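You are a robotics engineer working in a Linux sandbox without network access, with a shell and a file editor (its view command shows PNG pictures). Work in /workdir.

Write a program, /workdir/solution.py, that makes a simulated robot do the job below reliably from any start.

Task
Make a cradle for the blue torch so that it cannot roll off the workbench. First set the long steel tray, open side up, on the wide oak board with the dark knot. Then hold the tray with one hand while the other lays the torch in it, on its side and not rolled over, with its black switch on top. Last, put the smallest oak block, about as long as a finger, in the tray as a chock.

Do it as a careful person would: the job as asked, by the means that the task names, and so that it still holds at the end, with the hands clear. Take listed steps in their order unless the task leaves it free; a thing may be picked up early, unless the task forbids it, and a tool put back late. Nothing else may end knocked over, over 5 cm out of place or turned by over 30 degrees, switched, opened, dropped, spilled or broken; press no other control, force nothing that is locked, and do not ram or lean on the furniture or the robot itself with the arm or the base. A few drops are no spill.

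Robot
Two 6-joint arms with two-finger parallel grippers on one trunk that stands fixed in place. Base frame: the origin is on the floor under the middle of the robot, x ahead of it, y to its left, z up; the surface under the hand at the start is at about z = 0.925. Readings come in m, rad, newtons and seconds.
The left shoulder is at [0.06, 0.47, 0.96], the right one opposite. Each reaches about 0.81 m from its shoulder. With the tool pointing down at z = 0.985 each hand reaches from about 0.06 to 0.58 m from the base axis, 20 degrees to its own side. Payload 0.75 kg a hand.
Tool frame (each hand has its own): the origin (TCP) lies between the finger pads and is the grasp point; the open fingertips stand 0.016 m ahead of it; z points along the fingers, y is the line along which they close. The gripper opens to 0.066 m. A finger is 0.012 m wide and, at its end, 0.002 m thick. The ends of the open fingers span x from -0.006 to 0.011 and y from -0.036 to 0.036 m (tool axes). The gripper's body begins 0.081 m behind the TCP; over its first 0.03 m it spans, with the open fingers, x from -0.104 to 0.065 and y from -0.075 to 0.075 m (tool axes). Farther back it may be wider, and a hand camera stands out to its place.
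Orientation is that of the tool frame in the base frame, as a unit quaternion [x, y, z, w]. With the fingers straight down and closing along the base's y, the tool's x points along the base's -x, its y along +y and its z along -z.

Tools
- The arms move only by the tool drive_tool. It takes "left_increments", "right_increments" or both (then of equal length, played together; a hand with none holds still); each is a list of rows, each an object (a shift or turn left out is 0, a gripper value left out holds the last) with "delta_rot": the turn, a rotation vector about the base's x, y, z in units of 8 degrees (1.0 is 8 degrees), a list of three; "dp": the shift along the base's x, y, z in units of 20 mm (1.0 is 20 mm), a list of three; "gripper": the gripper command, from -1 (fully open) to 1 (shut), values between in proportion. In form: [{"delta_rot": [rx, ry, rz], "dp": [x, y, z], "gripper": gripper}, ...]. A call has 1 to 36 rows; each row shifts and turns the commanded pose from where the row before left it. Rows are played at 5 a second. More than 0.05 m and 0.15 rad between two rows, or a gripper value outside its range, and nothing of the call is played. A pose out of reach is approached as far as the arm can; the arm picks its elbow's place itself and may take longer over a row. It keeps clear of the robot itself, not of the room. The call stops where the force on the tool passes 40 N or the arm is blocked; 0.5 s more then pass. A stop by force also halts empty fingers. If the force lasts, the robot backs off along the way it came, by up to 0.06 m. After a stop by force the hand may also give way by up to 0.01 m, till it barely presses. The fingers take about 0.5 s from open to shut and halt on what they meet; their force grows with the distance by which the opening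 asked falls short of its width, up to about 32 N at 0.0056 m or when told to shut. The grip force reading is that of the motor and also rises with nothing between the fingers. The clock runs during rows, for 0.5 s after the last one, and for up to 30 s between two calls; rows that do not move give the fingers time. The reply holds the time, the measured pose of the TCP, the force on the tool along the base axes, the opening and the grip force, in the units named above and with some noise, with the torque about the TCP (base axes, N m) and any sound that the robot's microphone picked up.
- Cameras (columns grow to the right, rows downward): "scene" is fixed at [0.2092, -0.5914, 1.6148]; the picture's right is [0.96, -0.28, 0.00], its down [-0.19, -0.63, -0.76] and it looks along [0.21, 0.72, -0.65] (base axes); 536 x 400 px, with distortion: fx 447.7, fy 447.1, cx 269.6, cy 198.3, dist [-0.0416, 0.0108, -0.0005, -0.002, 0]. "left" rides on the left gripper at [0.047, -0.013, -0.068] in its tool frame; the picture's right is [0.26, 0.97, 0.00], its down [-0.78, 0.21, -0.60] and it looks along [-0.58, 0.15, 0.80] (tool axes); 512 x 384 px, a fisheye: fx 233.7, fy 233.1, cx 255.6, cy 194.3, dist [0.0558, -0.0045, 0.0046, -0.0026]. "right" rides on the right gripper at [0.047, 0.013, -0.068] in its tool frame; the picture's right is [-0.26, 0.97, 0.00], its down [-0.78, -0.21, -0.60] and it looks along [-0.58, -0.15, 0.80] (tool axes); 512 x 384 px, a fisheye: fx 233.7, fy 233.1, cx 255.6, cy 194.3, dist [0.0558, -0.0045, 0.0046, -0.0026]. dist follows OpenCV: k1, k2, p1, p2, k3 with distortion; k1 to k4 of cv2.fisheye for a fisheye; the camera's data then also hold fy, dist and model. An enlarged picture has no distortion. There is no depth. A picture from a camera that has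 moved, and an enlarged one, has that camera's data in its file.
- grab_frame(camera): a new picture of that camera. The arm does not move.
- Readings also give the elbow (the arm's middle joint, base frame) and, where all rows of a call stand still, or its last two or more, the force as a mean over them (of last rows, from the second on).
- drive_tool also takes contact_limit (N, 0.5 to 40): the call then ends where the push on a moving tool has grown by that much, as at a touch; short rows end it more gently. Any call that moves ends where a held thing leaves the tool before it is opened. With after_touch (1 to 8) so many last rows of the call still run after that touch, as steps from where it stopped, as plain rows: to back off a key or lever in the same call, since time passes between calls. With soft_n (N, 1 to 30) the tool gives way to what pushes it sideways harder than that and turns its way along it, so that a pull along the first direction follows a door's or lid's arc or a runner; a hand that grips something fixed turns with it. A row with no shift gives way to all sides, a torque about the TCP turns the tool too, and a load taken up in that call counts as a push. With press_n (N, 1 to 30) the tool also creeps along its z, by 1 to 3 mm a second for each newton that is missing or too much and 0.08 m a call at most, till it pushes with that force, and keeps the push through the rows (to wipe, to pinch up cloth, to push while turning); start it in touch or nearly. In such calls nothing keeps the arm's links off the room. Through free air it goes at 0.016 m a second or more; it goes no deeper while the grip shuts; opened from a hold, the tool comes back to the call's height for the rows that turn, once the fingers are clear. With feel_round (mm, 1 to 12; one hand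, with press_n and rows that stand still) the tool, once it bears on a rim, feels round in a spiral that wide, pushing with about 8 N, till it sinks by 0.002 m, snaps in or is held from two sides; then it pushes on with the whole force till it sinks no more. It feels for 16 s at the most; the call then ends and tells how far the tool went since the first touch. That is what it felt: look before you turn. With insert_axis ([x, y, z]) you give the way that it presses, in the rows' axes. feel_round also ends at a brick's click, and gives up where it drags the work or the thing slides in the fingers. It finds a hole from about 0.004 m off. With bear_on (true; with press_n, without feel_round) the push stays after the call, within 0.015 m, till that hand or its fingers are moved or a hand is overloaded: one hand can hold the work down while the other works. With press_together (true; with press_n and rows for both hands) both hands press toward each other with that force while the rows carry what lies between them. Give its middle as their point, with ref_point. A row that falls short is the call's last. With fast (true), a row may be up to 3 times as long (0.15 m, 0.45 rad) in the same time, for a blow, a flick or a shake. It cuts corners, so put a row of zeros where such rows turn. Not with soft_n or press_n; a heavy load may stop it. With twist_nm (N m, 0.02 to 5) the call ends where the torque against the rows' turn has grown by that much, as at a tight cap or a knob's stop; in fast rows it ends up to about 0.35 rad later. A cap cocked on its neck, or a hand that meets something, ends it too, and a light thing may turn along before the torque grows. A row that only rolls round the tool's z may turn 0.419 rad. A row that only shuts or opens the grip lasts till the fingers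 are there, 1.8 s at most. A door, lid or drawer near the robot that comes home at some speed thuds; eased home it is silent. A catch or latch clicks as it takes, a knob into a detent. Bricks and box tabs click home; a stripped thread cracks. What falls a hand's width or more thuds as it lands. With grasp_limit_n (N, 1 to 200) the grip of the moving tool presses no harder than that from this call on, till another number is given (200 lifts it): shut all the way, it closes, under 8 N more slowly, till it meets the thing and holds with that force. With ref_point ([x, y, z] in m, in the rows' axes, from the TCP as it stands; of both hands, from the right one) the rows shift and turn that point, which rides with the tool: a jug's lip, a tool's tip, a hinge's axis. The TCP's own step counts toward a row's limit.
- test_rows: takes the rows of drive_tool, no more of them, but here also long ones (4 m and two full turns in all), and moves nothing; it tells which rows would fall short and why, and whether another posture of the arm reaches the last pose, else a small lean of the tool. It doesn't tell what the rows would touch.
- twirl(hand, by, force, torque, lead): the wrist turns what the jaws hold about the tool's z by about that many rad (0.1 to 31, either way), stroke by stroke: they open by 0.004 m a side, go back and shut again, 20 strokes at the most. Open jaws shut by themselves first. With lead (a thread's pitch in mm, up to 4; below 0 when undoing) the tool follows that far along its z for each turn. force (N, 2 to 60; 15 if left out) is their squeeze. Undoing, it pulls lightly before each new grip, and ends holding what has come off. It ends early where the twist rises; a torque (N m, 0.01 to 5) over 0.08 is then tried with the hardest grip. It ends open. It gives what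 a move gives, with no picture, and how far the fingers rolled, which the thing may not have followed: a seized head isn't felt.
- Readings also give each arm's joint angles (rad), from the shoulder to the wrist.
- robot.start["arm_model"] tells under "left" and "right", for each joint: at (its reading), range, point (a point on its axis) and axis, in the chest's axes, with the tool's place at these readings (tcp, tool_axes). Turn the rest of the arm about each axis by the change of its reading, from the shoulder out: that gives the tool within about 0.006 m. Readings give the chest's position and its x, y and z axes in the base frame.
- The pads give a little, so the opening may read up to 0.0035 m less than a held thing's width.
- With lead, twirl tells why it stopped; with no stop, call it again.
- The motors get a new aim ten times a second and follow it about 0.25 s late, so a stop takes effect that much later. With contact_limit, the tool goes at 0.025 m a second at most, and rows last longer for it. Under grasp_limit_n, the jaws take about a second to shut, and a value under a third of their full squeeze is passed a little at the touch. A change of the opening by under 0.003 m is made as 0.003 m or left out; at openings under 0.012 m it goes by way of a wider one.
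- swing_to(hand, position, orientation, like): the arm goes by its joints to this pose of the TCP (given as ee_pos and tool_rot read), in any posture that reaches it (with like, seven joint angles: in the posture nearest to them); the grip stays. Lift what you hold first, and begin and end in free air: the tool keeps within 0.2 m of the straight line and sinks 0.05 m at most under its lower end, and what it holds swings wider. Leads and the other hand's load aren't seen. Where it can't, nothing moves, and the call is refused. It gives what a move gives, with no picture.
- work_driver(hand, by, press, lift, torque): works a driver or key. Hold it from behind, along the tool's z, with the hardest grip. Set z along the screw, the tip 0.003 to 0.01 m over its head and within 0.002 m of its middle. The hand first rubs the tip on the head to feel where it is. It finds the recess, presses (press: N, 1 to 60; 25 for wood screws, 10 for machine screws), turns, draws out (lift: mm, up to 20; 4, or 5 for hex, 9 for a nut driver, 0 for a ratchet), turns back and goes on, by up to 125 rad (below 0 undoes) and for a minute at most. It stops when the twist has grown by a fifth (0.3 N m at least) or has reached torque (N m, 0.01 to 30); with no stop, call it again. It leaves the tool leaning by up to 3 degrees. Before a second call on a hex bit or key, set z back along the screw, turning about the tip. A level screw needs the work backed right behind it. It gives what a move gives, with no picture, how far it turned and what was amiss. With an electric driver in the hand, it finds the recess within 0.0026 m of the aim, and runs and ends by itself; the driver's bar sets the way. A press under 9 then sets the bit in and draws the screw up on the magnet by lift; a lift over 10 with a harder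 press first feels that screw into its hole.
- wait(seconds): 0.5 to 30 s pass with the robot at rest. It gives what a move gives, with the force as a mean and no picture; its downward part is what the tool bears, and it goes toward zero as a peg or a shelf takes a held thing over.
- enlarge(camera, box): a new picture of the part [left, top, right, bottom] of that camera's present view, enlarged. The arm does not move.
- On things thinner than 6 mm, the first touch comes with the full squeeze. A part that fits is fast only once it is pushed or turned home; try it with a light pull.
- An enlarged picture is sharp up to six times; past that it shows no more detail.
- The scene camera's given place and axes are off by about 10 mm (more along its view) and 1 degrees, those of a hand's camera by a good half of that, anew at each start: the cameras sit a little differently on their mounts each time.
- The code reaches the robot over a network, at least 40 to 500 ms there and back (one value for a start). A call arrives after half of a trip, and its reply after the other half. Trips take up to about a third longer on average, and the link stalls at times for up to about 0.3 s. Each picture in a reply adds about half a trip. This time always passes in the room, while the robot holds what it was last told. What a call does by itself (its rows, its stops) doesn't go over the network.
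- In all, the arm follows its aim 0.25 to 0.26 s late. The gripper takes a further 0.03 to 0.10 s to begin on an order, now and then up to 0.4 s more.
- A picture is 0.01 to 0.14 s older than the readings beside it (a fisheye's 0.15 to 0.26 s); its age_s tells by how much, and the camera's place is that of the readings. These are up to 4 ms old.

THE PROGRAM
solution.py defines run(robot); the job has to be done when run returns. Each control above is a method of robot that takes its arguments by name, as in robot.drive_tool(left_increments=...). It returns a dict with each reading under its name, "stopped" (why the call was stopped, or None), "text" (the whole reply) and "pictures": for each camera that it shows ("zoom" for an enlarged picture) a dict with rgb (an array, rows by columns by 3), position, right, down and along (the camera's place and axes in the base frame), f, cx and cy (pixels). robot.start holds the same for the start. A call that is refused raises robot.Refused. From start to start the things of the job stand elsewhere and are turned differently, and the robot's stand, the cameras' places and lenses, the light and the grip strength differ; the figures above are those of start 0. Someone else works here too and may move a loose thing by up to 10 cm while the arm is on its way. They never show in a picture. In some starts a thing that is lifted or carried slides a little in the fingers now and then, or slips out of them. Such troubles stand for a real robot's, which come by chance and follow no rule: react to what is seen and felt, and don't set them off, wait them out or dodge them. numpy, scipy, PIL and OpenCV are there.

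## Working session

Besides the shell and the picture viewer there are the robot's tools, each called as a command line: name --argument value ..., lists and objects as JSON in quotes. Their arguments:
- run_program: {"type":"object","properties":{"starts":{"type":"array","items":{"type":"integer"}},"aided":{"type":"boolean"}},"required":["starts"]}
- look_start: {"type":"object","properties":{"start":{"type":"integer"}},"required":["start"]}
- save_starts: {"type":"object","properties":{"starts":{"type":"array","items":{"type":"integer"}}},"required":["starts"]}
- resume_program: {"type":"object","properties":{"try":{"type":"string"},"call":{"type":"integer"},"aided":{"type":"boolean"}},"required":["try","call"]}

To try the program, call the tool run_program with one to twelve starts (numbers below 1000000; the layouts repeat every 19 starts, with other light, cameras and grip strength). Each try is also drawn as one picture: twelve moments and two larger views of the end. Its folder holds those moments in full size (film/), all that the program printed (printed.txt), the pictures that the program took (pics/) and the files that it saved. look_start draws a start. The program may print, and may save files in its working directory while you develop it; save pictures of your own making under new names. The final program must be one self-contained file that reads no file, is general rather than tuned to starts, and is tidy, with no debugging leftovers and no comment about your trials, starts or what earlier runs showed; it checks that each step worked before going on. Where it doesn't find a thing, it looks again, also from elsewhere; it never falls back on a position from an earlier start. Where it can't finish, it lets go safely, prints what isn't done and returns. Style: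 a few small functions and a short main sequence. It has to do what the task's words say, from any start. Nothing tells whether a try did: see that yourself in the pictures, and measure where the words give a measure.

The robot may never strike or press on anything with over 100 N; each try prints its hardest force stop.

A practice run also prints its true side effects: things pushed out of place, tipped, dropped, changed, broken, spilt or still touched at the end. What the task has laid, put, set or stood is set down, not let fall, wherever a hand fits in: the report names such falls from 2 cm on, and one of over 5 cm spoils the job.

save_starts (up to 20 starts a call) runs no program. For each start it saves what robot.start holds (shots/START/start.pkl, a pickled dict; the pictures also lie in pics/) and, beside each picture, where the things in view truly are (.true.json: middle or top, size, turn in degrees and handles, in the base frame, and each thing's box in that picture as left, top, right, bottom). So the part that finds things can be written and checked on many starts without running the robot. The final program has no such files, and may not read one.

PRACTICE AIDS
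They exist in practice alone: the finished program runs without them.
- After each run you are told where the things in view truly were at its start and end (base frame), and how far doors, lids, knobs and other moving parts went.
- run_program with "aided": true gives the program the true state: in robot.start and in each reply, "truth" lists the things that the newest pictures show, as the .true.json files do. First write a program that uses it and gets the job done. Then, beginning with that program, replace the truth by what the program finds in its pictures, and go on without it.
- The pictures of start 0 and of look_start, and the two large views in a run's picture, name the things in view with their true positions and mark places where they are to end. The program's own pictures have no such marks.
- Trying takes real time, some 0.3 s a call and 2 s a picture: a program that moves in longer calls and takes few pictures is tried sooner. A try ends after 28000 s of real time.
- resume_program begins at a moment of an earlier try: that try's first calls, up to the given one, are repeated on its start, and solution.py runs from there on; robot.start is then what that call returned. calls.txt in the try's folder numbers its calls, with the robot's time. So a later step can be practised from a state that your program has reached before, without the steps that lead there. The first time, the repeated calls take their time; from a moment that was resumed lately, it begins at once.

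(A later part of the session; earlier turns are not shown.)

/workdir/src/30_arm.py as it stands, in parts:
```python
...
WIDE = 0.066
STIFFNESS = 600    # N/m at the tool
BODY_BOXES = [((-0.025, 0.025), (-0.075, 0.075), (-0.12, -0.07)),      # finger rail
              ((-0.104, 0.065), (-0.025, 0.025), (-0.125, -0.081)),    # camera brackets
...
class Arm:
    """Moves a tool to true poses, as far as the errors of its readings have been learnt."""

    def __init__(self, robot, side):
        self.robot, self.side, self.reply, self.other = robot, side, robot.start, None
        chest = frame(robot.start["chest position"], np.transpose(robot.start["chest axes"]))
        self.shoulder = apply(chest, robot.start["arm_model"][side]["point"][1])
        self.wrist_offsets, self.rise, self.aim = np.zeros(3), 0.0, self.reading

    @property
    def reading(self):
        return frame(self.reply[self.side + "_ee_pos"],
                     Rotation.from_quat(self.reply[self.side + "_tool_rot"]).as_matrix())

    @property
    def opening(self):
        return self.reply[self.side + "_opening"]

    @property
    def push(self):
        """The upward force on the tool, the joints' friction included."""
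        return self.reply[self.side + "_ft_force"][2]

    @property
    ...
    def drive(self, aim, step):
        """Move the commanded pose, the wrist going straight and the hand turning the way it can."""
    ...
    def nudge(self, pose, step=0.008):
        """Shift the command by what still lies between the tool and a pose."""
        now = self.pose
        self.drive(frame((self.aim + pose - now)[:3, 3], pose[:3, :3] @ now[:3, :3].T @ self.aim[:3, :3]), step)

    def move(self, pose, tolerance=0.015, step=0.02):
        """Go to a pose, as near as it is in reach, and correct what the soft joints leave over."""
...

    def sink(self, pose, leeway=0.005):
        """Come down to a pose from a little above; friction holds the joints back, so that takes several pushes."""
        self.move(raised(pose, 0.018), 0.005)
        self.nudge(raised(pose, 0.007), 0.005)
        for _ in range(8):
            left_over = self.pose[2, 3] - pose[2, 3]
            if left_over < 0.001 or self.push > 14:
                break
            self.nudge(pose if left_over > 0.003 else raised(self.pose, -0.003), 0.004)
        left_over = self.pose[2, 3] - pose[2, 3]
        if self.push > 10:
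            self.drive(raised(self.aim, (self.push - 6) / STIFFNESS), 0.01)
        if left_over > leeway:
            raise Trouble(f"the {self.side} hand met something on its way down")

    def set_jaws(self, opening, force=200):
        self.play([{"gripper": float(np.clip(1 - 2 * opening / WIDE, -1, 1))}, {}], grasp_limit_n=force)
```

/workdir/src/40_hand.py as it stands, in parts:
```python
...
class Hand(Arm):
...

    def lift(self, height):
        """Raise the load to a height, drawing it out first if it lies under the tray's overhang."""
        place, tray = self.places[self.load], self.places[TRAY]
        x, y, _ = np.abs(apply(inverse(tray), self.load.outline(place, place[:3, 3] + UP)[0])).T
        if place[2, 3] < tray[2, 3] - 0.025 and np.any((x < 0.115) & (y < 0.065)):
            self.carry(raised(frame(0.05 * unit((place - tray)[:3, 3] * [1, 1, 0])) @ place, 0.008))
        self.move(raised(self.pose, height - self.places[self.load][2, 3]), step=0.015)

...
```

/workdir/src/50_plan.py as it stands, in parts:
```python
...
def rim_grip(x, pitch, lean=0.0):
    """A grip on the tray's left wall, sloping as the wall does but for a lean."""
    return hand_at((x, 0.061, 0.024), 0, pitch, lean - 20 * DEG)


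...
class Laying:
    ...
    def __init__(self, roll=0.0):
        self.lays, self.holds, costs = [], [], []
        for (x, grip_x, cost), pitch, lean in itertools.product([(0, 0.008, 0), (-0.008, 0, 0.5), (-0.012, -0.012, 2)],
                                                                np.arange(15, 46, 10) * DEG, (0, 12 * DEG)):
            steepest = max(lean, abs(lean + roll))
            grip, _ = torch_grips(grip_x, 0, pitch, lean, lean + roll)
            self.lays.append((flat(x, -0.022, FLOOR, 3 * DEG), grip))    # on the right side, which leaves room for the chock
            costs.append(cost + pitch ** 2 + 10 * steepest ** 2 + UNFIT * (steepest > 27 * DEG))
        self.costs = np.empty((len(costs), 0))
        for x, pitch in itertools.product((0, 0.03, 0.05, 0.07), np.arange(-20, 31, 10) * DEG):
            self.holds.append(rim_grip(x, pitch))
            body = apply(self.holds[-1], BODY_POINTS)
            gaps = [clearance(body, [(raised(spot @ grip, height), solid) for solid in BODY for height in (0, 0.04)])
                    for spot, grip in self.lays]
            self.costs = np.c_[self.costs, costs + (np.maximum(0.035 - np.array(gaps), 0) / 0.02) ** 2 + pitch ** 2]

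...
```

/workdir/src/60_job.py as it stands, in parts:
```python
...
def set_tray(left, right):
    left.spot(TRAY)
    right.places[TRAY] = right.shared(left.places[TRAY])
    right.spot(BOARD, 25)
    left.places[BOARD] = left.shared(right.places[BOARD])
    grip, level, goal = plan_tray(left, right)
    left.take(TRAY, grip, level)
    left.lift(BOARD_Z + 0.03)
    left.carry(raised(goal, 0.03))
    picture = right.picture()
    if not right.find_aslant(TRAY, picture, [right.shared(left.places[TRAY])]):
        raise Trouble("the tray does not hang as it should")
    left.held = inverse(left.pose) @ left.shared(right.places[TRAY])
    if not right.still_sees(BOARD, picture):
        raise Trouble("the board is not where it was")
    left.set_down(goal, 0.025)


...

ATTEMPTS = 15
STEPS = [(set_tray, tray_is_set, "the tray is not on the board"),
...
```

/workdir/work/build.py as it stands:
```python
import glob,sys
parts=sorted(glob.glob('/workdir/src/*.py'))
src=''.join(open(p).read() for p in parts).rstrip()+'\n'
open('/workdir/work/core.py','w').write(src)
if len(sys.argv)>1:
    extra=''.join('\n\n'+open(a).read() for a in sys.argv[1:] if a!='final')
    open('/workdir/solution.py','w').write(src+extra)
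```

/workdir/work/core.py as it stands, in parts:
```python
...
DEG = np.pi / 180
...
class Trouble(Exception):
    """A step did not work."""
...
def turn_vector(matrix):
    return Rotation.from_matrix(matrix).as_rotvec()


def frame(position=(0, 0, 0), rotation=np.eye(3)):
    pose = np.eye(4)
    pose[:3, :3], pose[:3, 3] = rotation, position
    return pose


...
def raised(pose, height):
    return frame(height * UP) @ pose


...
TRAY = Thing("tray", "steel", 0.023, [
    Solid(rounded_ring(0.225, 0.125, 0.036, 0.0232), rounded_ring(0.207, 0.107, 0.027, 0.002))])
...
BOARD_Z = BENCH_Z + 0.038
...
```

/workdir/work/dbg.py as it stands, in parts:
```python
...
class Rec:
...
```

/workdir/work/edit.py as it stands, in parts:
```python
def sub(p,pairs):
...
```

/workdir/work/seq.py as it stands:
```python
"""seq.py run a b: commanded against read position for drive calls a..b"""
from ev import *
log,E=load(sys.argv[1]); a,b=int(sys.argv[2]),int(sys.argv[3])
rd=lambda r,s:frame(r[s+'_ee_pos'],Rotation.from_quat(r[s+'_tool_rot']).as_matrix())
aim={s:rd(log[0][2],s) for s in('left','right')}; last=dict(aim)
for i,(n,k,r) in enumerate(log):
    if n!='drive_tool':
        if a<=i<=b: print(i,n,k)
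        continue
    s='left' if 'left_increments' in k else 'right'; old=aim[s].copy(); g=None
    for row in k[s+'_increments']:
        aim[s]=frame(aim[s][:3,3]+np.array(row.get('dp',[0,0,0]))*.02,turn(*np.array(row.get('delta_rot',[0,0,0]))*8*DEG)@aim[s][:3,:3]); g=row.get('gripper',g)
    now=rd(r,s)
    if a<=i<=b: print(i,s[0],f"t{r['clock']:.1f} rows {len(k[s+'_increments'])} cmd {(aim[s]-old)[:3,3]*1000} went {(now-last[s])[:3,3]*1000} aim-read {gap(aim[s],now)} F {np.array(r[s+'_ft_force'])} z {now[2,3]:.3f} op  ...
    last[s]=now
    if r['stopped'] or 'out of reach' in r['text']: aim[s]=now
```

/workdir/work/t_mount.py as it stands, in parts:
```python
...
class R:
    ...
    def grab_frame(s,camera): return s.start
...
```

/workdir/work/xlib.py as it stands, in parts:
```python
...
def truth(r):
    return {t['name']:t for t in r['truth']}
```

```bash
cd /workdir && cat > work/p1.py <<'EOF'
import sys; sys.path.insert(0,'work')
from edit import sub
sub('src/30_arm.py', [
("STIFFNESS = 600    # N/m at the tool\n", ""),
(("    def sink(self","    def set_jaws"), '''    def sink(self, pose, leeway=0.005):
        """Come down to a pose from a little above; friction holds the joints back, so that takes several pushes."""
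        self.move(raised(pose, 0.018), 0.005)
        self.nudge(raised(pose, 0.007), 0.005)
        free_lag = self.lag
        for _ in range(8):
            left_over = self.pose[2, 3] - pose[2, 3]
            if -0.003 < left_over < 0.001 or left_over > 0 and self.push > 14:
                break
            self.nudge(pose if abs(left_over) > 0.003 else raised(self.pose, -0.003), 0.004)
        if self.push > 10 and self.lag > free_lag:
            self.drive(raised(self.aim, self.lag - free_lag), 0.01)    # stop leaning on what it has met
        if self.pose[2, 3] - pose[2, 3] > leeway:
            raise Trouble(f"the {self.side} hand met something on its way down")

'''),
('''    @property
    def pose(self):''','''    @property
    def lag(self):
        """How far the tool stays above its command."""
        return self.reading[2, 3] - self.aim[2, 3]

    @property
    def pose(self):'''),
])
sub('src/40_hand.py', [
("    def lift(self, height):", '''    def loosen(self, direction):
        """Slide the load a little; what clings to the bench gives way to that, where a pull would strip the grip."""
        start = self.pose
        for _ in range(6):
            if (self.pose - start)[:3, 3] @ direction < 0.005:
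                self.drive(frame(0.009 * direction) @ self.aim, 0.01)

    def lift(self, height):'''),
])
sub('src/50_plan.py', [
("self.holds.append(rim_grip(x, pitch))", "self.holds.append(raised(rim_grip(x, pitch), 0.002))"),
])
sub('src/60_job.py', [
("    left.lift(BOARD_Z + 0.03)\n", "    left.loosen(left.places[TRAY][:3, 1])\n    left.lift(BOARD_Z + 0.03)\n"),
("ATTEMPTS = 15","ATTEMPTS = 20"),
])
EOF
cat work/edit.py; python3 work/p1.py && grep -n "def sink" -A20 src/30_arm.py; cat work/slips.py; cd work; python3 slips.py 2>&1 | tail -40
```

```text
def sub(p,pairs):
    p='/workdir/'+p; s=open(p).read()
    for a,b in pairs:
        if isinstance(a,tuple):
            i=s.index(a[0]); j=s.index(a[1],i) if a[1] else len(s); s=s[:i]+b+s[j:]
        else:
            assert s.count(a)==1,(p,a,s.count(a)); s=s.replace(a,b)
    open(p,'w').write(s)
163:    def sink(self, pose, leeway=0.005):
164-        """Come down to a pose from a little above; friction holds the joints back, so that takes several pushes."""
165-        self.move(raised(pose, 0.018), 0.005)
166-        self.nudge(raised(pose, 0.007), 0.005)
167-        free_lag = self.lag
168-        for _ in range(8):
169-            left_over = self.pose[2, 3] - pose[2, 3]
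170-            if -0.003 < left_over < 0.001 or left_over > 0 and self.push > 14:
171-                break
172-            self.nudge(pose if abs(left_over) > 0.003 else raised(self.pose, -0.003), 0.004)
173-        if self.push > 10 and self.lag > free_lag:
174-            self.drive(raised(self.aim, self.lag - free_lag), 0.01)    # stop leaning on what it has met
175-        if self.pose[2, 3] - pose[2, 3] > leeway:
176-            raise Trouble(f"the {self.side} hand met something on its way down")
177-
178-    def set_jaws(self, opening, force=200):
179-        self.play([{"gripper": float(np.clip(1 - 2 * opening / WIDE, -1, 1))}, {}], grasp_limit_n=force)
"""every lift: grip force and outcome"""
import pickle,glob,os,re
for d in sorted(glob.glob('/workdir/runs/01[3-9]_*')+glob.glob('/workdir/runs/0[2-9]*')):
    c=f'/workdir/work/cal/{os.path.basename(d)}.slim'
    if not os.path.exists(c):
        log=pickle.load(open(d+'/log.pkl','rb')); pickle.dump([(n,k,{a:b for a,b in r.items() if a!='pictures'}) for n,k,r in log],open(c,'wb'))
    log=pickle.load(open(c,'rb')); out=[]; held={}
    for i,(n,k,r) in enumerate(log):
        if n!='drive_tool': continue
        s='left' if 'left_increments' in k else 'right'; g=k[s+'_increments'][0].get('gripper')
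        if g==1 and k.get('grasp_limit_n')==200:
            o=r[s+'_opening']; held[s]=len(out); out.append(f"{'T' if s=='left' else 'r'}{r[s+'_finger_force']:.0f}"); held[s+'n']=0
        elif g is not None: held.pop(s,None)
        elif s in held:
            held[s+'n']+=1
            if r['stopped'] and 'left the tool' in r['stopped']: out[held.pop(s)]+=f"!{held[s+'n']}.{re.search(r'row (.+?) ',r['stopped'])[1]}/{len(k[s+'_increments'])}"
    print(os.path.basename(d),' '.join(out))
015_start4 T26 r26 r26
015_start6 T21 r21 r21 r22 r21
016_start10 T32 r32 r32
016_start13 T33 r33 r33
016_start14 T22!2.3/18 T23 r23 r23 r23
016_start15 T33 r33 r33 r33
016_start25 T33 r34 r33 r32
016_start29 T25 r25 r25
016_start3 T32 r33 r33
016_start31 T33 r33 r33 r33!2.6/16 r33 r33 r33!1.6/6 r33 r33
016_start36 T25 r25!1.7/8 r24!1.7/8 r25!1.6/9 r25 r25 r25 r25 r25
016_start5 T22!1.7/7 T22 r22 r22!1.9/9 r15 r22
016_start7 T26 r26 r26
016_start8 T26!1.7/7 T26 r26 r26!1.8/8 r26 r26
017_start60 T33 T23 T33 r33 r25 r33 r33 r33 r26
017_start61 T33 T23 T33 r33 r26 r33 r34 r33!1.6/6 r32!1.6/6 r33 r33 r26 r33
017_start62 T22 T17 T22 r22 r17 r22 r22 r22 r16
018_start60 T33 T23 T33 r33 r25 r32 r33 r33 r26 r33
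018_start62 T22 T18 T22 r22 r14 r22 r22 r22 r16 r22
018_start63 T26 T20 T26!1.7/7 T26 r26 r26 r19 r26 r25 r26 r20 r26
018_start64 T33 T23 T33!2.4/4 T33!1.7/7 T34 r33!1.7/9 r33 r26 r33!1.6/6
018_start65 T33 T22 T33 r32 r26 r33 r33 r34 r26 r33 r33
018_start66 
019_start66 T33 r33 r33
019_start67 T20!1.6/7 T20!1.6/7 T20!1.7/7 T20!1.7/7 T20!1.6/7 T20!1.6/7 T20!1.7/7 T20!1.6/7 T20!1.6/7 T20!1.7/7 T19 r20!1.9/9 r20!1.5/5 r19!1.4/5 r20!6.3/3
019_start68 T33 r33 r33 r33
019_start69 T33 r32 r32 r32 r34 r33
019_start70 T22!1.7/7 T22 r22 r22
019_start71 T23 r23 r23 r23
019_start72 T25 r25 r25 r25
019_start73 T30 r30 r30
019_start74 T33 r33 r33
019_start75 T33 r33 r33 r33
019_start76 T30 r30!1.6/8 r30 r30
019_start77 T33 r33 r32 r33
Traceback (most recent call last):
  File "/workdir/work/slips.py", line 6, in <module>
    log=pickle.load(open(d+'/log.pkl','rb')); pickle.dump([(n,k,{a:b for a,b in r.items() if a!='pictures'}) for n,k,r in log],open(c,'wb'))
                    ~~~~^^^^^^^^^^^^^^^^^^^
FileNotFoundError: [Errno 2] No such file or directory: '/workdir/runs/020_start67/log.pkl'
```

```bash
cd /workdir && python3 work/build.py work/dbg.py work/trace.py && python3 -m py_compile solution.py && echo ok
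```

```text
ok
```

run_program --starts '[67,69,70,78,79,80,81,82,83,84,85,86]' --aided true

```text
start 67: the program ran to its end; ended at 640 s after 307 calls; force stops 0; side effects: none; picture: runs/031_start67/film.png
truly, at the start (base frame, m): magnetic parts tray middle [0.521, 0.248, 0.937], turned -90.0 degrees; thick oak sample middle [0.506, 0.058, 0.944], turned -15.0 degrees; torch middle [0.363, -0.261, 0.947], turned 45.0 degrees; magnet tray top [0.521, 0.248, 0.929], turned -90.0 degrees; oak scrap middle [0.593, -0.268, 0.935], turned 138.0 degrees; box of wood screws middle [0.465, 0.576, 0.951], turned -90.0 degrees; orbital sander middle [0.586, 0.491, 0.995], turned 50.0 degrees; long oak offcut middle [0.592, 0.733, 0.944], turned -104.0 degrees
truly, at the end (base frame, m): magnetic parts tray middle [0.502, 0.044, 0.975], turned -39.0 degrees; thick oak sample middle [0.506, 0.058, 0.944], turned -15.0 degrees; torch middle [0.522, 0.028, 0.989], turned 52.0 degrees; magnet tray top [0.502, 0.044, 0.967], turned -39.0 degrees; oak scrap middle [0.466, 0.029, 0.977], turned -130.0 degrees; box of wood screws middle [0.465, 0.576, 0.951], turned -90.0 degrees; orbital sander middle [0.594, 0.531, 0.995], turned 51.0 degrees
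 tray slipped out of the fingers. |  tray slipped out of the fingers. |  tray slipped out of the fingers. |  tray slipped out of the fingers. |  tray slipped out of the fingers. |  block slipped out of the fingers. | [246] regrip
calls 307 clock 639.9 real 696

start 69: the program ran to its end; ended at 261 s after 132 calls; force stops 0; side effects: none; picture: runs/031_start69/film.png
truly, at the start (base frame, m): magnetic parts tray middle [0.521, 0.148, 0.937], turned -90.0 degrees; thick oak sample middle [0.524, -0.069, 0.944], turned -5.0 degrees; torch middle [0.346, -0.213, 0.947], turned 25.0 degrees; magnet tray top [0.521, 0.148, 0.929], turned -90.0 degrees; oak scrap middle [0.513, -0.299, 0.935], turned 46.0 degrees; box of wood screws middle [0.465, 0.476, 0.951], turned -90.0 degrees; long oak offcut middle [0.592, 0.633, 0.944], turned -104.0 degrees; orbital sander middle [0.586, 0.391, 0.995], turned 50.0 degrees
truly, at the end (base frame, m): magnetic parts tray middle [0.503, -0.026, 0.975], turned -81.0 degrees; thick oak sample middle [0.524, -0.069, 0.944], turned -5.0 degrees; torch middle [0.492, -0.048, 0.989], turned 12.0 degrees; magnet tray top [0.503, -0.026, 0.967], turned -81.0 degrees; oak scrap middle [0.453, -0.009, 0.977], turned 9.0 degrees; box of wood screws middle [0.465, 0.476, 0.951], turned -90.0 degrees; orbital sander middle [0.586, 0.391, 0.995], turned 50.0 degrees

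calls 132 clock 261.3 real 344

start 70: the program ran to its end; ended at 292 s after 164 calls; force stops 0; side effects: none; picture: runs/031_start70/film.png
truly, at the start (base frame, m): magnetic parts tray middle [0.521, 0.248, 0.937], turned -90.0 degrees; thick oak sample middle [0.484, 0.047, 0.944], turned 131.0 degrees; torch middle [0.38, -0.159, 0.947], turned 20.0 degrees; magnet tray top [0.521, 0.248, 0.929], turned -90.0 degrees; oak scrap middle [0.623, -0.277, 0.935], turned -125.0 degrees; box of wood screws middle [0.465, 0.576, 0.951], turned -90.0 degrees; long oak offcut middle [0.592, 0.733, 0.944], turned -104.0 degrees; orbital sander middle [0.586, 0.491, 0.995], turned 50.0 degrees
truly, at the end (base frame, m): magnetic parts tray middle [0.484, 0.046, 0.975], turned -50.0 degrees; thick oak sample middle [0.484, 0.047, 0.944], turned 131.0 degrees; torch middle [0.492, 0.029, 0.989], turned 44.0 degrees; magnet tray top [0.484, 0.046, 0.967], turned -50.0 degrees; oak scrap middle [0.434, 0.04, 0.977], turned -139.0 degrees; orbital sander middle [0.586, 0.491, 0.995], turned 50.0 degrees; box of wood screws middle [0.465, 0.576, 0.951], turned -90.0 degrees
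 left hand met something on its way down.
calls 164 clock 291.6 real 405

start 78: the program ran to its end; ended at 484 s after 278 calls; force stops 0; side effects: none; picture: runs/031_start78/film.png
truly, at the start (base frame, m): magnetic parts tray middle [0.521, 0.148, 0.937], turned -90.0 degrees; thick oak sample middle [0.419, -0.037, 0.944], turned 3.0 degrees; torch middle [0.365, -0.317, 0.947], turned -20.0 degrees; magnet tray top [0.521, 0.148, 0.929], turned -90.0 degrees; oak scrap middle [0.584, -0.166, 0.935], turned -144.0 degrees; box of wood screws middle [0.465, 0.476, 0.951], turned -90.0 degrees; long oak offcut middle [0.592, 0.633, 0.944], turned -104.0 degrees; orbital sander middle [0.586, 0.391, 0.995], turned 50.0 degrees
truly, at the end (base frame, m): magnetic parts tray middle [0.419, -0.03, 0.975], turned -40.0 degrees; thick oak sample middle [0.419, -0.037, 0.944], turned 3.0 degrees; torch middle [0.429, -0.054, 0.989], turned 51.0 degrees; magnet tray top [0.419, -0.03, 0.967], turned -40.0 degrees; oak scrap middle [0.372, -0.051, 0.977], turned -131.0 degrees; orbital sander middle [0.586, 0.391, 0.995], turned 50.0 degrees
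 torch slipped out of the fingers. | [88] regrip  |  torch slipped out of the fingers. | [115] regrip |  right hand met something on its way down.
calls 278 clock 483.6 real 571

start 79: the program ran to its end; ended at 232 s after 131 calls; force stops 0; side effects: none; picture: runs/031_start79/film.png
truly, at the start (base frame, m): magnetic parts tray middle [0.521, 0.248, 0.937], turned -90.0 degrees; thick oak sample middle [0.485, 0.065, 0.944], turned 90.0 degrees; torch middle [0.378, -0.247, 0.947], turned 25.0 degrees; magnet tray top [0.521, 0.248, 0.929], turned -90.0 degrees; oak scrap middle [0.469, -0.101, 0.935], turned 61.0 degrees; orbital sander middle [0.586, 0.491, 0.995], turned 50.0 degrees
truly, at the end (base frame, m): magnetic parts tray middle [0.472, 0.066, 0.975], turned -51.0 degrees; thick oak sample middle [0.485, 0.065, 0.944], turned 90.0 degrees; torch middle [0.479, 0.047, 0.989], turned 42.0 degrees; magnet tray top [0.472, 0.066, 0.967], turned -51.0 degrees; oak scrap middle [0.422, 0.056, 0.977], turned 39.0 degrees; orbital sander middle [0.586, 0.491, 0.995], turned 50.0 degrees; box of wood screws middle [0.465, 0.576, 0.951], turned -90.0 degrees
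 tray slipped out of the fingers.
calls 131 clock 232.1 real 322

start 80: the program ran to its end; ended at 920 s after 556 calls; force stops 0; side effects: none; picture: runs/031_start80/film.png
truly, at the start (base frame, m): magnetic parts tray middle [0.521, 0.248, 0.937], turned -90.0 degrees; thick oak sample middle [0.449, 0.06, 0.944], turned 82.0 degrees; torch middle [0.405, -0.176, 0.947], turned -104.0 degrees; magnet tray top [0.521, 0.248, 0.929], turned -90.0 degrees; oak scrap middle [0.65, -0.211, 0.935], turned -5.0 degrees; orbital sander middle [0.586, 0.491, 0.995], turned 50.0 degrees
truly, at the end (base frame, m): magnetic parts tray middle [0.456, 0.065, 0.975], turned -46.0 degrees; thick oak sample middle [0.449, 0.06, 0.944], turned 82.0 degrees; torch middle [0.463, 0.038, 0.989], turned 43.0 degrees; magnet tray top [0.456, 0.065, 0.967], turned -46.0 degrees; oak scrap middle [0.403, 0.046, 0.977], turned 44.0 degrees; orbital sander middle [0.586, 0.491, 0.995], turned 50.0 degrees; box of wood screws middle [0.465, 0.576, 0.951], turned -90.0 degrees
 torch slipped out of the fingers. | [86] regrip  | [120] regrip |  right hand met something on its way down. | [170] regrip | [204] regrip |  right hand met something on its way down. | [256] regrip | [294] regrip |  right hand met something on its way down. | [350] regrip | [383] regrip |  torch slipped out of the fingers. | [414] regrip | [443] regrip
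calls 556 clock 919.5 real 937

start 81: the program ran to its end; ended at 455 s after 238 calls; force stops 0; side effects: none; picture: runs/031_start81/film.png
truly, at the start (base frame, m): magnetic parts tray middle [0.571, 0.248, 0.937], turned -90.0 degrees; thick oak sample middle [0.45, 0.046, 0.944], turned 74.0 degrees; torch middle [0.511, -0.217, 0.947], turned -55.0 degrees; magnet tray top [0.571, 0.248, 0.929], turned -90.0 degrees; oak scrap middle [0.623, -0.274, 0.935], turned -26.0 degrees; box of wood screws middle [0.515, 0.576, 0.951], turned -90.0 degrees; orbital sander middle [0.636, 0.491, 0.995], turned 50.0 degrees; long oak offcut middle [0.642, 0.733, 0.944], turned -104.0 degrees
truly, at the end (base frame, m): magnetic parts tray middle [0.449, 0.047, 0.975], turned -49.0 degrees; thick oak sample middle [0.45, 0.046, 0.944], turned 74.0 degrees; torch middle [0.456, 0.027, 0.989], turned 44.0 degrees; magnet tray top [0.449, 0.047, 0.967], turned -49.0 degrees; oak scrap middle [0.399, 0.036, 0.977], turned 41.0 degrees; orbital sander middle [0.636, 0.491, 0.995], turned 50.0 degrees
 left hand met something on its way down. |  left hand met something on its way down. |  torch is not where it was.
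calls 238 clock 454.9 real 493

start 82: the program ran to its end; ended at 371 s after 189 calls; force stops 0; side effects: none; picture: runs/031_start82/film.png
truly, at the start (base frame, m): magnetic parts tray middle [0.521, 0.248, 0.937], turned -90.0 degrees; thick oak sample middle [0.514, 0.068, 0.944], turned -178.0 degrees; torch middle [0.374, -0.066, 0.947], turned -73.0 degrees; magnet tray top [0.521, 0.248, 0.929], turned -90.0 degrees; oak scrap middle [0.636, -0.269, 0.935], turned -4.0 degrees; box of wood screws middle [0.465, 0.576, 0.951], turned -90.0 degrees; long oak offcut middle [0.592, 0.733, 0.944], turned -104.0 degrees; orbital sander middle [0.586, 0.491, 0.995], turned 50.0 degrees
truly, at the end (base frame, m): magnetic parts tray middle [0.501, 0.054, 0.975], turned -40.0 degrees; thick oak sample middle [0.513, 0.069, 0.944], turned -178.0 degrees; torch middle [0.513, 0.033, 0.989], turned 52.0 degrees; magnet tray top [0.501, 0.054, 0.967], turned -40.0 degrees; oak scrap middle [0.456, 0.036, 0.977], turned 50.0 degrees; orbital sander middle [0.586, 0.491, 0.995], turned 50.0 degrees; box of wood screws middle [0.465, 0.576, 0.951], turned -90.0 degrees
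[44] regrip  |  right hand met something on its way down. | [88] regrip 
calls 189 clock 370.6 real 432

start 83: the program ran to its end; ended at 665 s after 324 calls; force stops 1, the hardest at 40 N; side effects: none; picture: runs/031_start83/film.png
truly, at the start (base frame, m): magnetic parts tray middle [0.521, 0.248, 0.937], turned -90.0 degrees; thick oak sample middle [0.484, 0.036, 0.944], turned -99.0 degrees; torch middle [0.349, -0.125, 0.947], turned 12.0 degrees; magnet tray top [0.521, 0.248, 0.929], turned -90.0 degrees; oak scrap middle [0.522, -0.174, 0.935], turned -168.0 degrees; box of wood screws middle [0.465, 0.576, 0.951], turned -90.0 degrees; long oak offcut middle [0.592, 0.733, 0.944], turned -104.0 degrees; orbital sander middle [0.586, 0.491, 0.995], turned 50.0 degrees
truly, at the end (base frame, m): magnetic parts tray middle [0.48, 0.024, 0.975], turned -49.0 degrees; thick oak sample middle [0.482, 0.026, 0.944], turned -95.0 degrees; torch middle [0.487, 0.008, 0.989], turned 44.0 degrees; magnet tray top [0.48, 0.024, 0.967], turned -49.0 degrees; oak scrap middle [0.43, 0.019, 0.977], turned -140.0 degrees; orbital sander middle [0.586, 0.491, 0.995], turned 50.0 degrees; box of wood screws middle [0.465, 0.576, 0.951], turned -90.0 degrees
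   STOP 28 stopped in row 5 (left hand): the  |  tray slipped out of the fingers. |  tray slipped out of the fingers. |  tray slipped out of the fingers. |  tray slipped out of the fingers. |  left hand met something on its way down. |  tray does not hang as it should. |  block is not where it was.
calls 324 clock 664.9 real 707

start 84: the program ran to its end; ended at 211 s after 120 calls; force stops 0; side effects: none; picture: runs/031_start84/film.png
truly, at the start (base frame, m): magnetic parts tray middle [0.521, 0.198, 0.937], turned -90.0 degrees; thick oak sample middle [0.461, -0.012, 0.944], turned -75.0 degrees; torch middle [0.49, -0.296, 0.947], turned -17.0 degrees; magnet tray top [0.521, 0.198, 0.929], turned -90.0 degrees; oak scrap middle [0.532, -0.166, 0.935], turned 72.0 degrees; box of wood screws middle [0.465, 0.526, 0.951], turned -90.0 degrees; long oak offcut middle [0.592, 0.683, 0.944], turned -104.0 degrees; orbital sander middle [0.586, 0.441, 0.995], turned 50.0 degrees
truly, at the end (base frame, m): magnetic parts tray middle [0.461, -0.016, 0.975], turned -40.0 degrees; thick oak sample middle [0.461, -0.012, 0.944], turned -75.0 degrees; torch middle [0.481, -0.02, 0.989], turned 52.0 degrees; magnet tray top [0.461, -0.016, 0.967], turned -40.0 degrees; oak scrap middle [0.418, -0.02, 0.977], turned 50.0 degrees; orbital sander middle [0.586, 0.441, 0.995], turned 50.0 degrees; box of wood screws middle [0.465, 0.526, 0.951], turned -90.0 degrees

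calls 120 clock 210.8 real 299

start 85: the program ran to its end; ended at 369 s after 221 calls; force stops 0; side effects: none; picture: runs/031_start85/film.png
truly, at the start (base frame, m): magnetic parts tray middle [0.521, 0.198, 0.937], turned -90.0 degrees; thick oak sample middle [0.483, 0.025, 0.944], turned -80.0 degrees; torch middle [0.404, -0.284, 0.947], turned -9.0 degrees; magnet tray top [0.521, 0.198, 0.929], turned -90.0 degrees; oak scrap middle [0.563, -0.186, 0.935], turned -108.0 degrees; box of wood screws middle [0.465, 0.526, 0.951], turned -90.0 degrees; long oak offcut middle [0.592, 0.683, 0.944], turned -104.0 degrees; orbital sander middle [0.586, 0.441, 0.995], turned 50.0 degrees
truly, at the end (base frame, m): magnetic parts tray middle [0.483, 0.024, 0.975], turned -49.0 degrees; thick oak sample middle [0.483, 0.025, 0.944], turned -80.0 degrees; torch middle [0.494, 0.004, 0.989], turned 44.0 degrees; magnet tray top [0.483, 0.024, 0.967], turned -49.0 degrees; oak scrap middle [0.432, 0.008, 0.977], turned -139.0 degrees; orbital sander middle [0.586, 0.441, 0.995], turned 50.0 degrees; box of wood screws middle [0.465, 0.526, 0.951], turned -90.0 degrees
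 left hand met something on its way down. |  torch is not where it was. | [113] regrip
calls 221 clock 368.5 real 432

start 86: the program ran to its end; ended at 329 s after 173 calls; force stops 0; side effects: none; picture: runs/031_start86/film.png
truly, at the start (base frame, m): magnetic parts tray middle [0.521, 0.248, 0.937], turned -90.0 degrees; thick oak sample middle [0.506, 0.058, 0.944], turned -15.0 degrees; torch middle [0.363, -0.261, 0.947], turned 45.0 degrees; magnet tray top [0.521, 0.248, 0.929], turned -90.0 degrees; oak scrap middle [0.593, -0.268, 0.935], turned 138.0 degrees; box of wood screws middle [0.465, 0.576, 0.951], turned -90.0 degrees; orbital sander middle [0.586, 0.491, 0.995], turned 50.0 degrees; long oak offcut middle [0.592, 0.733, 0.944], turned -104.0 degrees
truly, at the end (base frame, m): magnetic parts tray middle [0.505, 0.044, 0.975], turned -38.0 degrees; thick oak sample middle [0.506, 0.058, 0.944], turned -15.0 degrees; torch middle [0.524, 0.023, 0.989], turned 54.0 degrees; magnet tray top [0.505, 0.044, 0.967], turned -38.0 degrees; oak scrap middle [0.467, 0.018, 0.977], turned -128.0 degrees; orbital sander middle [0.586, 0.491, 0.995], turned 50.0 degrees; box of wood screws middle [0.465, 0.576, 0.951], turned -90.0 degrees
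 left hand met something on its way down.
calls 173 clock 328.5 real 399
```

```bash
cd /workdir/work; grep -n "clasp tray\|TROUBLE\|l find tray" ../runs/031_start67/trace.txt | cut -c1-140 | head -40; python3 seq.py 031_start67 22 34 | cut -c1-210; python3 seq.py 031_start83 22 34 | cut -c1-210
```

```text
4:[7] l find tray (0.511,0.237,z0.925 y-0 r0 p-0) m0.83 s0.83 st0.9 T(0.521,0.248,z0.925 y0 t0)
8:[13] l find tray (0.511,0.237,z0.925 y-0 r0 p-0) m0.83 s0.83 st0.3 T(0.521,0.248,z0.925 y0 t0)
11:[17] l find tray (0.508,0.237,z0.925 y-0 r0 p-0) m0.47 s0.83 st0.1 T(0.521,0.248,z0.925 y0 t0)
12:[19] l find tray (0.506,0.238,z0.925 y-0 r0 p-0) m0.43 s0.92 st0.1 T(0.521,0.248,z0.925 y0 t0)
14:[23] l clasp tray 0.0030 rel [ 0.4 60.3 22.4] x0 hd-0 p15 r-20
16:[28] TROUBLE play the tray slipped out of the fingers
19:[38] l find tray (0.504,0.255,z0.925 y-0 r0 p-0) m0.83 s0.83 st0.2 T(0.514,0.265,z0.925 y0 t0)
22:[44] l find tray (0.501,0.255,z0.925 y-1 r0 p-0) m0.44 s0.82 st0.3 T(0.514,0.265,z0.925 y0 t0)
23:[46] l find tray (0.501,0.255,z0.925 y-0 r0 p-0) m0.42 s0.91 st0.2 T(0.514,0.265,z0.925 y0 t0)
25:[50] l clasp tray 0.0030 rel [-0.  60.3 24. ] x-0 hd0 p15 r-20
27:[55] TROUBLE play the tray slipped out of the fingers
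30:[65] l find tray (0.500,0.265,z0.925 y-0 r0 p-0) m0.88 s0.88 st0.2 T(0.508,0.275,z0.925 y0 t0)
33:[71] l find tray (0.497,0.265,z0.925 y-0 r0 p-0) m0.52 s0.97 st0.1 T(0.508,0.275,z0.925 y0 t0)
34:[73] l find tray (0.497,0.265,z0.925 y0 r0 p-0) m0.44 s0.94 st0.3 T(0.508,0.275,z0.925 y0 t0)
36:[77] l clasp tray 0.0030 rel [-0.6 60.4 24.3] x-1 hd-0 p15 r-20
38:[82] TROUBLE play the tray slipped out of the fingers
41:[92] l find tray (0.495,0.278,z0.925 y0 r0 p-0) m0.89 s0.89 st0.3 T(0.503,0.287,z0.925 y0 t0)
44:[98] l find tray (0.492,0.277,z0.925 y-0 r0 p-0) m0.49 s0.91 st0.1 T(0.503,0.287,z0.925 y0 t0)
45:[100] l find tray (0.491,0.277,z0.925 y-0 r0 p-0) m0.40 s0.88 st0.2 T(0.503,0.287,z0.925 y0 t0)
47:[104] l clasp tray 0.0030 rel [ 0.2 60.1 22.6] x0 hd-1 p15 r-20
49:[109] TROUBLE play the tray slipped out of the fingers
52:[119] l find tray (0.491,0.287,z0.925 y-1 r0 p-0) m0.96 s0.96 st0.1 T(0.499,0.297,z0.925 y0 t0)
55:[125] l find tray (0.488,0.287,z0.925 y-0 r0 p-0) m0.49 s0.90 st0.1 T(0.499,0.297,z0.925 y0 t0)
56:[127] l find tray (0.488,0.287,z0.925 y-0 r0 p-0) m0.45 s0.95 st0.3 T(0.499,0.297,z0.925 y0 t0)
58:[131] l clasp tray 0.0030 rel [-0.7 60.  23.5] x-1 hd-0 p15 r-20
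60:[136] TROUBLE play the tray slipped out of the fingers
63:[146] l find tray (0.487,0.300,z0.925 y-0 r0 p-0) m0.92 s0.92 st0.2 T(0.495,0.308,z0.925 y0 t0)
66:[151] l find tray (0.484,0.299,z0.925 y-0 r0 p-0) m0.54 s0.96 st0.3 T(0.495,0.308,z0.925 y0 t0)
67:[153] l find tray (0.484,0.298,z0.925 y-0 r0 p-0) m0.42 s0.91 st0.4 T(0.495,0.308,z0.925 y0 t0)
69:[157] l clasp tray 0.0030 rel [-0.6 60.3 23. ] x-1 hd-0 p15 r-20
83:[190] l find tray (0.493,0.034,z0.963 y51 r0 p-0) m0.52 s0.97 st0.1 T(0.502,0.045,z0.963 y50 t0)
84:[193] l find tray (0.491,0.033,z0.963 y51 r0 p-0) m0.38 s1.00 st0.1 T(0.502,0.045,z0.963 y50 t0)
86:[199] l clasp tray 0.0030 rel [69.9 62.4 22.2] x70 hd-0 p0 r-19
101:[234] TROUBLE play the block slipped out of the fingers
22 l t54.6 rows 3 cmd [-0.4  1.1 -7.2] went [ 0.2  1.1 -8. ] aim-read [ 1.5  1.8 -2.3]mm [-0.6 -0.2 -0.2]deg F [ 4.1 -1.   7.3] z 0.948 op 0.0281   
23 l t56.4 rows 3 cmd [0. 0. 0.] went [-0.4 -0.9 -0.7] aim-read [ 1.9  2.7 -1.6]mm [-0.5  0.1 -0.2]deg F [1.2 0.  7.5] z 0.948 op 0.0030 g1.00  
24 l t57.6 rows 2 cmd [0. 9. 0.] went [-0.3  0.3 -0.2] aim-read [ 2.2 11.4 -1.4]mm [-0.3  0.1  0.5]deg F [ 8.9 -9.2  8.8] z 0.948 op 0.0030   
25 l t58.9 rows 2 cmd [0. 9. 0.] went [-0.2  0.7 -0.1] aim-read [ 2.4 19.7 -1.3]mm [0.6 0.1 0.7]deg F [ 20.7 -16.7   8.3] z 0.947 op 0.0030   
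26 l t60.1 rows 2 cmd [0. 9. 0.] went [-1.1  2.9 -0.4] aim-read [ 3.6 25.8 -0.9]mm [1.1 0.1 1. ]deg F [ 18.8 -19.6   7.2] z 0.947 op 0.0033   
27 l t61.5 rows 2 cmd [0. 9. 0.] went [-0.9  7.3 -0.3] aim-read [ 4.5 27.5 -0.6]mm [ 1.3 -0.1  1.3]deg F [ 13.6 -19.5   6.3] z 0.947 op 0.0033   
28 l t64.0 rows 7 cmd [ -3.9 -26.2  74.4] went [-0.9  2.6 52.6] aim-read [ 1.5 -1.3 21.2]mm [-1.5 -2.6 -0.4]deg F [-3.5  0.6 -2.9] z 0.999 op 0.0000  stopped in row 7 (left hand): the held thing left the tool; 
29 r t65.5 rows 3 cmd [0. 0. 0.] went [ 0.9  2.  -3.1] aim-read [0.3 1.5 1.9]mm [-0.2 -0.7 -0.9]deg F [-1.  -1.8 -1.6] z 1.093 op 0.0659 g-1.00  
30 r t69.7 rows 17 cmd [-108.7 -282.1   41.2] went [-105.  -280.3   47.4] aim-read [-3.4 -0.4 -4.3]mm [-0.7 -0.3 -0.4]deg F [10.9  7.9  7.1] z 1.140 op 0.0659   
31 r t71.2 rows 3 cmd [0. 0. 0.] went [-0.2 -0.2 -0.1] aim-read [-3.2 -0.2 -4.2]mm [-0.7 -0.4 -0.4]deg F [9.  7.8 5.7] z 1.140 op 0.0659 g-1.00  
32 l t72.9 rows 3 cmd [0. 0. 0.] went [0.  0.  0.3] aim-read [ 0.   0.  -0.3]mm [0. 0. 0.]deg F [-3.  -0.1 -3.1] z 1.000 op 0.0159 g0.52  
33 l t75.4 rows 8 cmd [ 0.3  0.9 63. ] went [ 2.2  0.5 51.3] aim-read [-1.9  0.4 11.4]mm [-0.3 -1.1 -0.2]deg F [-3.5  1.5 -9.8] z 1.051 op 0.0159   
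34 l t77.0 rows 4 cmd [ 2.   0.1 40.1] went [-0.6 -0.3 53.8] aim-read [ 0.7  0.8 -2.3]mm [0.4 0.6 0.2]deg F [-18.6   3.6 -11.5] z 1.105 op 0.0159   
22 l t53.7 rows 3 cmd [-0.4  0.2 -7. ] went [-0.3  0.2 -6.3] aim-read [ 0.9  0.1 -4.2]mm [-0.6  0.2  0. ]deg F [3.1 0.6 5.9] z 0.955 op 0.0280   
23 l t55.4 rows 3 cmd [0. 0. 0.] went [-0.2  0.2 -1.4] aim-read [ 1.1 -0.1 -2.8]mm [-0.6 -0.1 -0.1]deg F [-8.8  1.3  2.2] z 0.953 op 0.0026 g1.00  
24 l t56.8 rows 2 cmd [0.1 9.  0. ] went [0.1 0.1 0.1] aim-read [ 1.1  8.8 -2.9]mm [-0.3 -0.   0.2]deg F [ 3.5 -6.1  4.4] z 0.953 op 0.0026   
25 l t58.0 rows 2 cmd [0.1 9.  0. ] went [0.1 0.4 0. ] aim-read [ 1.  17.4 -2.9]mm [0.3 0.1 0.5]deg F [ 17.8 -14.1   7.1] z 0.953 op 0.0028   
26 l t59.3 rows 2 cmd [0.1 9.  0. ] went [-0.3  2.1 -0.1] aim-read [ 1.4 24.3 -2.8]mm [ 0.8 -0.   0.8]deg F [ 15.5 -19.3   4.2] z 0.953 op 0.0028   
27 l t60.6 rows 2 cmd [0.1 9.  0. ] went [-0.9  5.5  0.2] aim-read [ 2.3 27.8 -3. ]mm [ 1.1 -0.2  1.1]deg F [ 15.2 -19.1   6.4] z 0.953 op 0.0028   
28 l t62.4 rows 7 cmd [ -2.7 -28.5  77.9] went [-7.5  8.8  7.1] aim-read [ 7.2 -9.5 67.8]mm [-2.3 -3.5  0. ]deg F [ 4.2 -0.5 -0.1] z 0.961 op 0.0026  stopped in row 5 (left hand): the force on the tool passed i
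29 l t65.3 rows 10 cmd [ 7.1 -9.2 59.5] went [ 9.2 -8.3 38. ] aim-read [-2.1 -0.9 21.5]mm [-0.5 -2.1 -0.1]deg F [  1.8   0.6 -11.8] z 0.999 op 0.0040   
30 l t67.3 rows 4 cmd [-2.5 -1.1 21.7] went [-0.5 -1.6 27.7] aim-read [-4.1 -0.4 15.5]mm [-0.1 -1.6 -0.3]deg F [5.6 0.  3.4] z 1.026 op 0.0000  stopped in row 4 (left hand): the held thing left the tool; the co
31 r t68.8 rows 3 cmd [0. 0. 0.] went [-1.9 -1.1  6. ] aim-read [-1.8 -1.  12.6]mm [ 0.9 -1.7 -0.3]deg F [4.5 4.1 3.9] z 1.115 op 0.0660 g-1.00  
32 r t72.7 rows 15 cmd [ -89.7 -254.1   18.4] went [ -86.1 -251.7   23.1] aim-read [-5.5 -3.4  7.8]mm [ 0.3 -1.7  0.2]deg F [11.8  7.6  7.1] z 1.138 op 0.0660   
33 r t74.2 rows 3 cmd [0. 0. 0.] went [-0.2 -0.2 -0.2] aim-read [-5.3 -3.2  8. ]mm [ 0.3 -1.7  0.2]deg F [10.   7.6  7.4] z 1.138 op 0.0660 g-1.00  
34 l t75.9 rows 3 cmd [0. 0. 0.] went [-0.9  0.  -0.4] aim-read [0.9 0.  0.4]mm [ 0.1 -0.1  0. ]deg F [-5.4  0.6 -2.5] z 1.026 op 0.0160 g0.52  
```

```bash
cd /workdir/work; grep -n "met something" ../runs/031_*/trace.txt | grep TROUBLE | cut -c1-100
```

```text
../runs/031_start70/trace.txt:17:[43] TROUBLE sink the left hand met something on its way down
../runs/031_start70/trace.txt:19:[55] TROUBLE sink the left hand met something on its way down
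../runs/031_start78/trace.txt:84:[178] TROUBLE sink the right hand met something on its way down
../runs/031_start80/trace.txt:67:[146] TROUBLE sink the right hand met something on its way down
../runs/031_start80/trace.txt:102:[231] TROUBLE sink the right hand met something on its way down
../runs/031_start80/trace.txt:137:[324] TROUBLE sink the right hand met something on its way down
../runs/031_start81/trace.txt:17:[45] TROUBLE sink the left hand met something on its way down
../runs/031_start81/trace.txt:30:[97] TROUBLE sink the left hand met something on its way down
../runs/031_start82/trace.txt:31:[70] TROUBLE sink the right hand met something on its way down
../runs/031_start83/trace.txt:62:[154] TROUBLE sink the left hand met something on its way down
../runs/031_start85/trace.txt:18:[43] TROUBLE sink the left hand met something on its way down
../runs/031_start85/trace.txt:20:[57] TROUBLE sink the left hand met something on its way down
../runs/031_start86/trace.txt:17:[43] TROUBLE sink the left hand met something on its way down
```

```bash
cd /workdir && cat > work/e_lift.py <<'EOF'
def run(robot):
    rb=Rec(robot); r=robot.start
    for rows in PRE: r=rb.drive_tool(left_increments=rows)
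    p0=np.array(r['left_ee_pos']); R0=Rotation.from_quat(r['left_tool_rot']).as_matrix(); print(p0*1000,r['left_opening'])
    for k,(dx,dy,dz,rx,rz) in enumerate(STEPS_):
        r=rb.drive_tool(left_increments=[{'dp':[dx/20,dy/20,dz/20],'delta_rot':[rx/8,0,rz/8]}])
        print(k,(r['left_ee_pos']-p0)*1000,turn_vector(Rotation.from_quat(r['left_tool_rot']).as_matrix()@R0.T)/DEG,r['left_opening'],r['left_ft_force'])
    rb.grab_frame(camera='left'); t=rb.truth['tray']; print(t['centre'],t['yaw'],t['tilt'])
PRE=[]
STEPS_=[(0,-9,0,0,0)]*2+[(0,0,3,0,0)]*12+[(0,0,10,0,0)]
EOF
python3 work/build.py work/dbg.py work/e_lift.py
```

```text
(no output)
```

resume_program --try "019_start67" --call 23 --aided true

```text
start 67: the program ran to its end; ended at 76 s after 16 calls; force stops 0; side effects: magnet tray is still touched; picture: runs/032_start67/film.png
truly, at the start (base frame, m): magnetic parts tray middle [0.521, 0.248, 0.937], turned -90.0 degrees; thick oak sample middle [0.506, 0.058, 0.944], turned -15.0 degrees; torch middle [0.363, -0.261, 0.947], turned 45.0 degrees; magnet tray top [0.521, 0.248, 0.929], turned -90.0 degrees; oak scrap middle [0.593, -0.268, 0.935], turned 138.0 degrees; box of wood screws middle [0.465, 0.576, 0.951], turned -90.0 degrees; orbital sander middle [0.586, 0.491, 0.995], turned 50.0 degrees; long oak offcut middle [0.592, 0.733, 0.944], turned -104.0 degrees
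truly, at the end (base frame, m): magnetic parts tray middle [0.517, 0.233, 0.955], turned -90.0 degrees; thick oak sample middle [0.506, 0.058, 0.944], turned -15.0 degrees; torch middle [0.363, -0.261, 0.947], turned 45.0 degrees; magnet tray top [0.517, 0.233, 0.947], turned -90.0 degrees; oak scrap middle [0.593, -0.268, 0.935], turned 138.0 degrees; orbital sander middle [0.586, 0.491, 0.995], turned 50.0 degrees; wood router middle [0.744, 0.164, 1.039], turned -70.0 degrees; box of wood screws middle [0.465, 0.576, 0.951], turned -90.0 degrees; coiled cable middle [0.81, -0.039, 0.932], turned -60.0 degrees; wide router bit middle [0.946, 0.271, 0.934], turned -90.0 degrees; safety goggles middle [0.875, 0.553, 0.962], turned -120.0 degrees; narrow router bit middle [0.956, 0.34, 0.931], turned -90.0 degrees; long oak offcut middle [0.592, 0.733, 0.944], turned -104.0 degrees
[515.2 306.5 948.9] 0.0026
0 [ 0.3 -0.3  0. ] [ 0.2 -0.1  0.3] 0.0026 [-6.0, 9.3, 8.0]
1 [ 0.4 -0.6  0.3] [ 0.9 -0.2  0.5] 0.0026 [-16.9, 15.8, 5.8]
2 [ 0.5 -0.9  0.4] [ 1.  -0.1  0.4] 0.0026 [-18.1, 15.1, 2.1]
3 [ 0.5 -1.   0.5] [ 1.2 -0.   0.5] 0.0026 [-17.0, 15.4, -2.9]
4 [ 0.4 -1.   0.6] [1.3 0.3 0.4] 0.0026 [-15.3, 14.8, -6.0]
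5 [ 0.5 -1.   0.7] [1.7 0.7 0.4] 0.0026 [-15.7, 15.5, -9.1]
6 [ 0.5 -1.   0.8] [1.7 0.9 0.3] 0.0026 [-15.0, 13.9, -13.1]
7 [ 0.5 -1.2  0.9] [1.8 1.  0.3] 0.0026 [-14.1, 13.1, -14.2]
8 [ 0.4 -1.2  1. ] [1.9 1.3 0.3] 0.0026 [-13.3, 14.0, -16.8]
9 [ -3.5 -13.5   4.5] [ 1.2  2.  -0.4] 0.0026 [-6.2, 3.5, -10.5]
10 [ -3.6 -13.7   5.7] [ 1.1  2.  -0.4] 0.0026 [-6.9, 4.0, -10.7]
11 [ -3.1 -13.7   8.5] [ 1.2  2.2 -0.6] 0.0026 [-6.2, 3.3, -11.1]
12 [ -3.8 -13.9   9.9] [ 1.3  2.4 -0.5] 0.0026 [-5.8, 2.0, -11.1]
13 [ -3. -14.  12.] [ 1.3  2.4 -0.5] 0.0026 [-4.8, 3.2, -12.1]
14 [ -2.9 -14.5  18.5] [ 1.1  2.9 -0.3] 0.0026 [-0.5, -0.1, -13.2]
[0.517, 0.233, 0.955] -90.0 2
```

```bash
cd /workdir && sed -i 's/^STEPS_=.*/STEPS_=[(0,-3,4,0,0)]*9+[(0,0,10,0,0)]*2/' work/e_lift.py && python3 work/build.py work/dbg.py work/e_lift.py; sed -i 's/for d in sorted(.*/import sys\nfor d in sorted(glob.glob(f"\/workdir\/runs\/{sys.argv[1]}_*")):/' work/slips.py; cd work; python3 slips.py 031
```

```text
031_start67 T20!5.7/7 T20!5.7/7 T20!5.6/7 T20!5.7/7 T20!5.7/7 T20 r20 r19!1.7/9 r20 r20
031_start69 T33 r33 r33
031_start70 T22 T22 r22 r22
031_start78 T33 r33!1.8/9 r33!2.17/23 r33 r33 r33 r33
031_start79 T28!5.7/7 T28 r28 r28
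031_start80 T30 r30!2.17/30 r30 r30 r31 r30 r30 r30 r30 r30!1.6/6 r30 r30 r30 r30
031_start81 T27 T27 T27 r27 r27
031_start82 T33 r33 r33 r33 r33
031_start83 T22!7.4/4 T22!6.4/18 T21!5.8/17 T21!5.4/4 T21!18.3/3 T21 T21 r21 r21
031_start84 T32 r32 r33
031_start85 T33 T33 r34 r33 r33
031_start86 T33 T33 r33 r33
```

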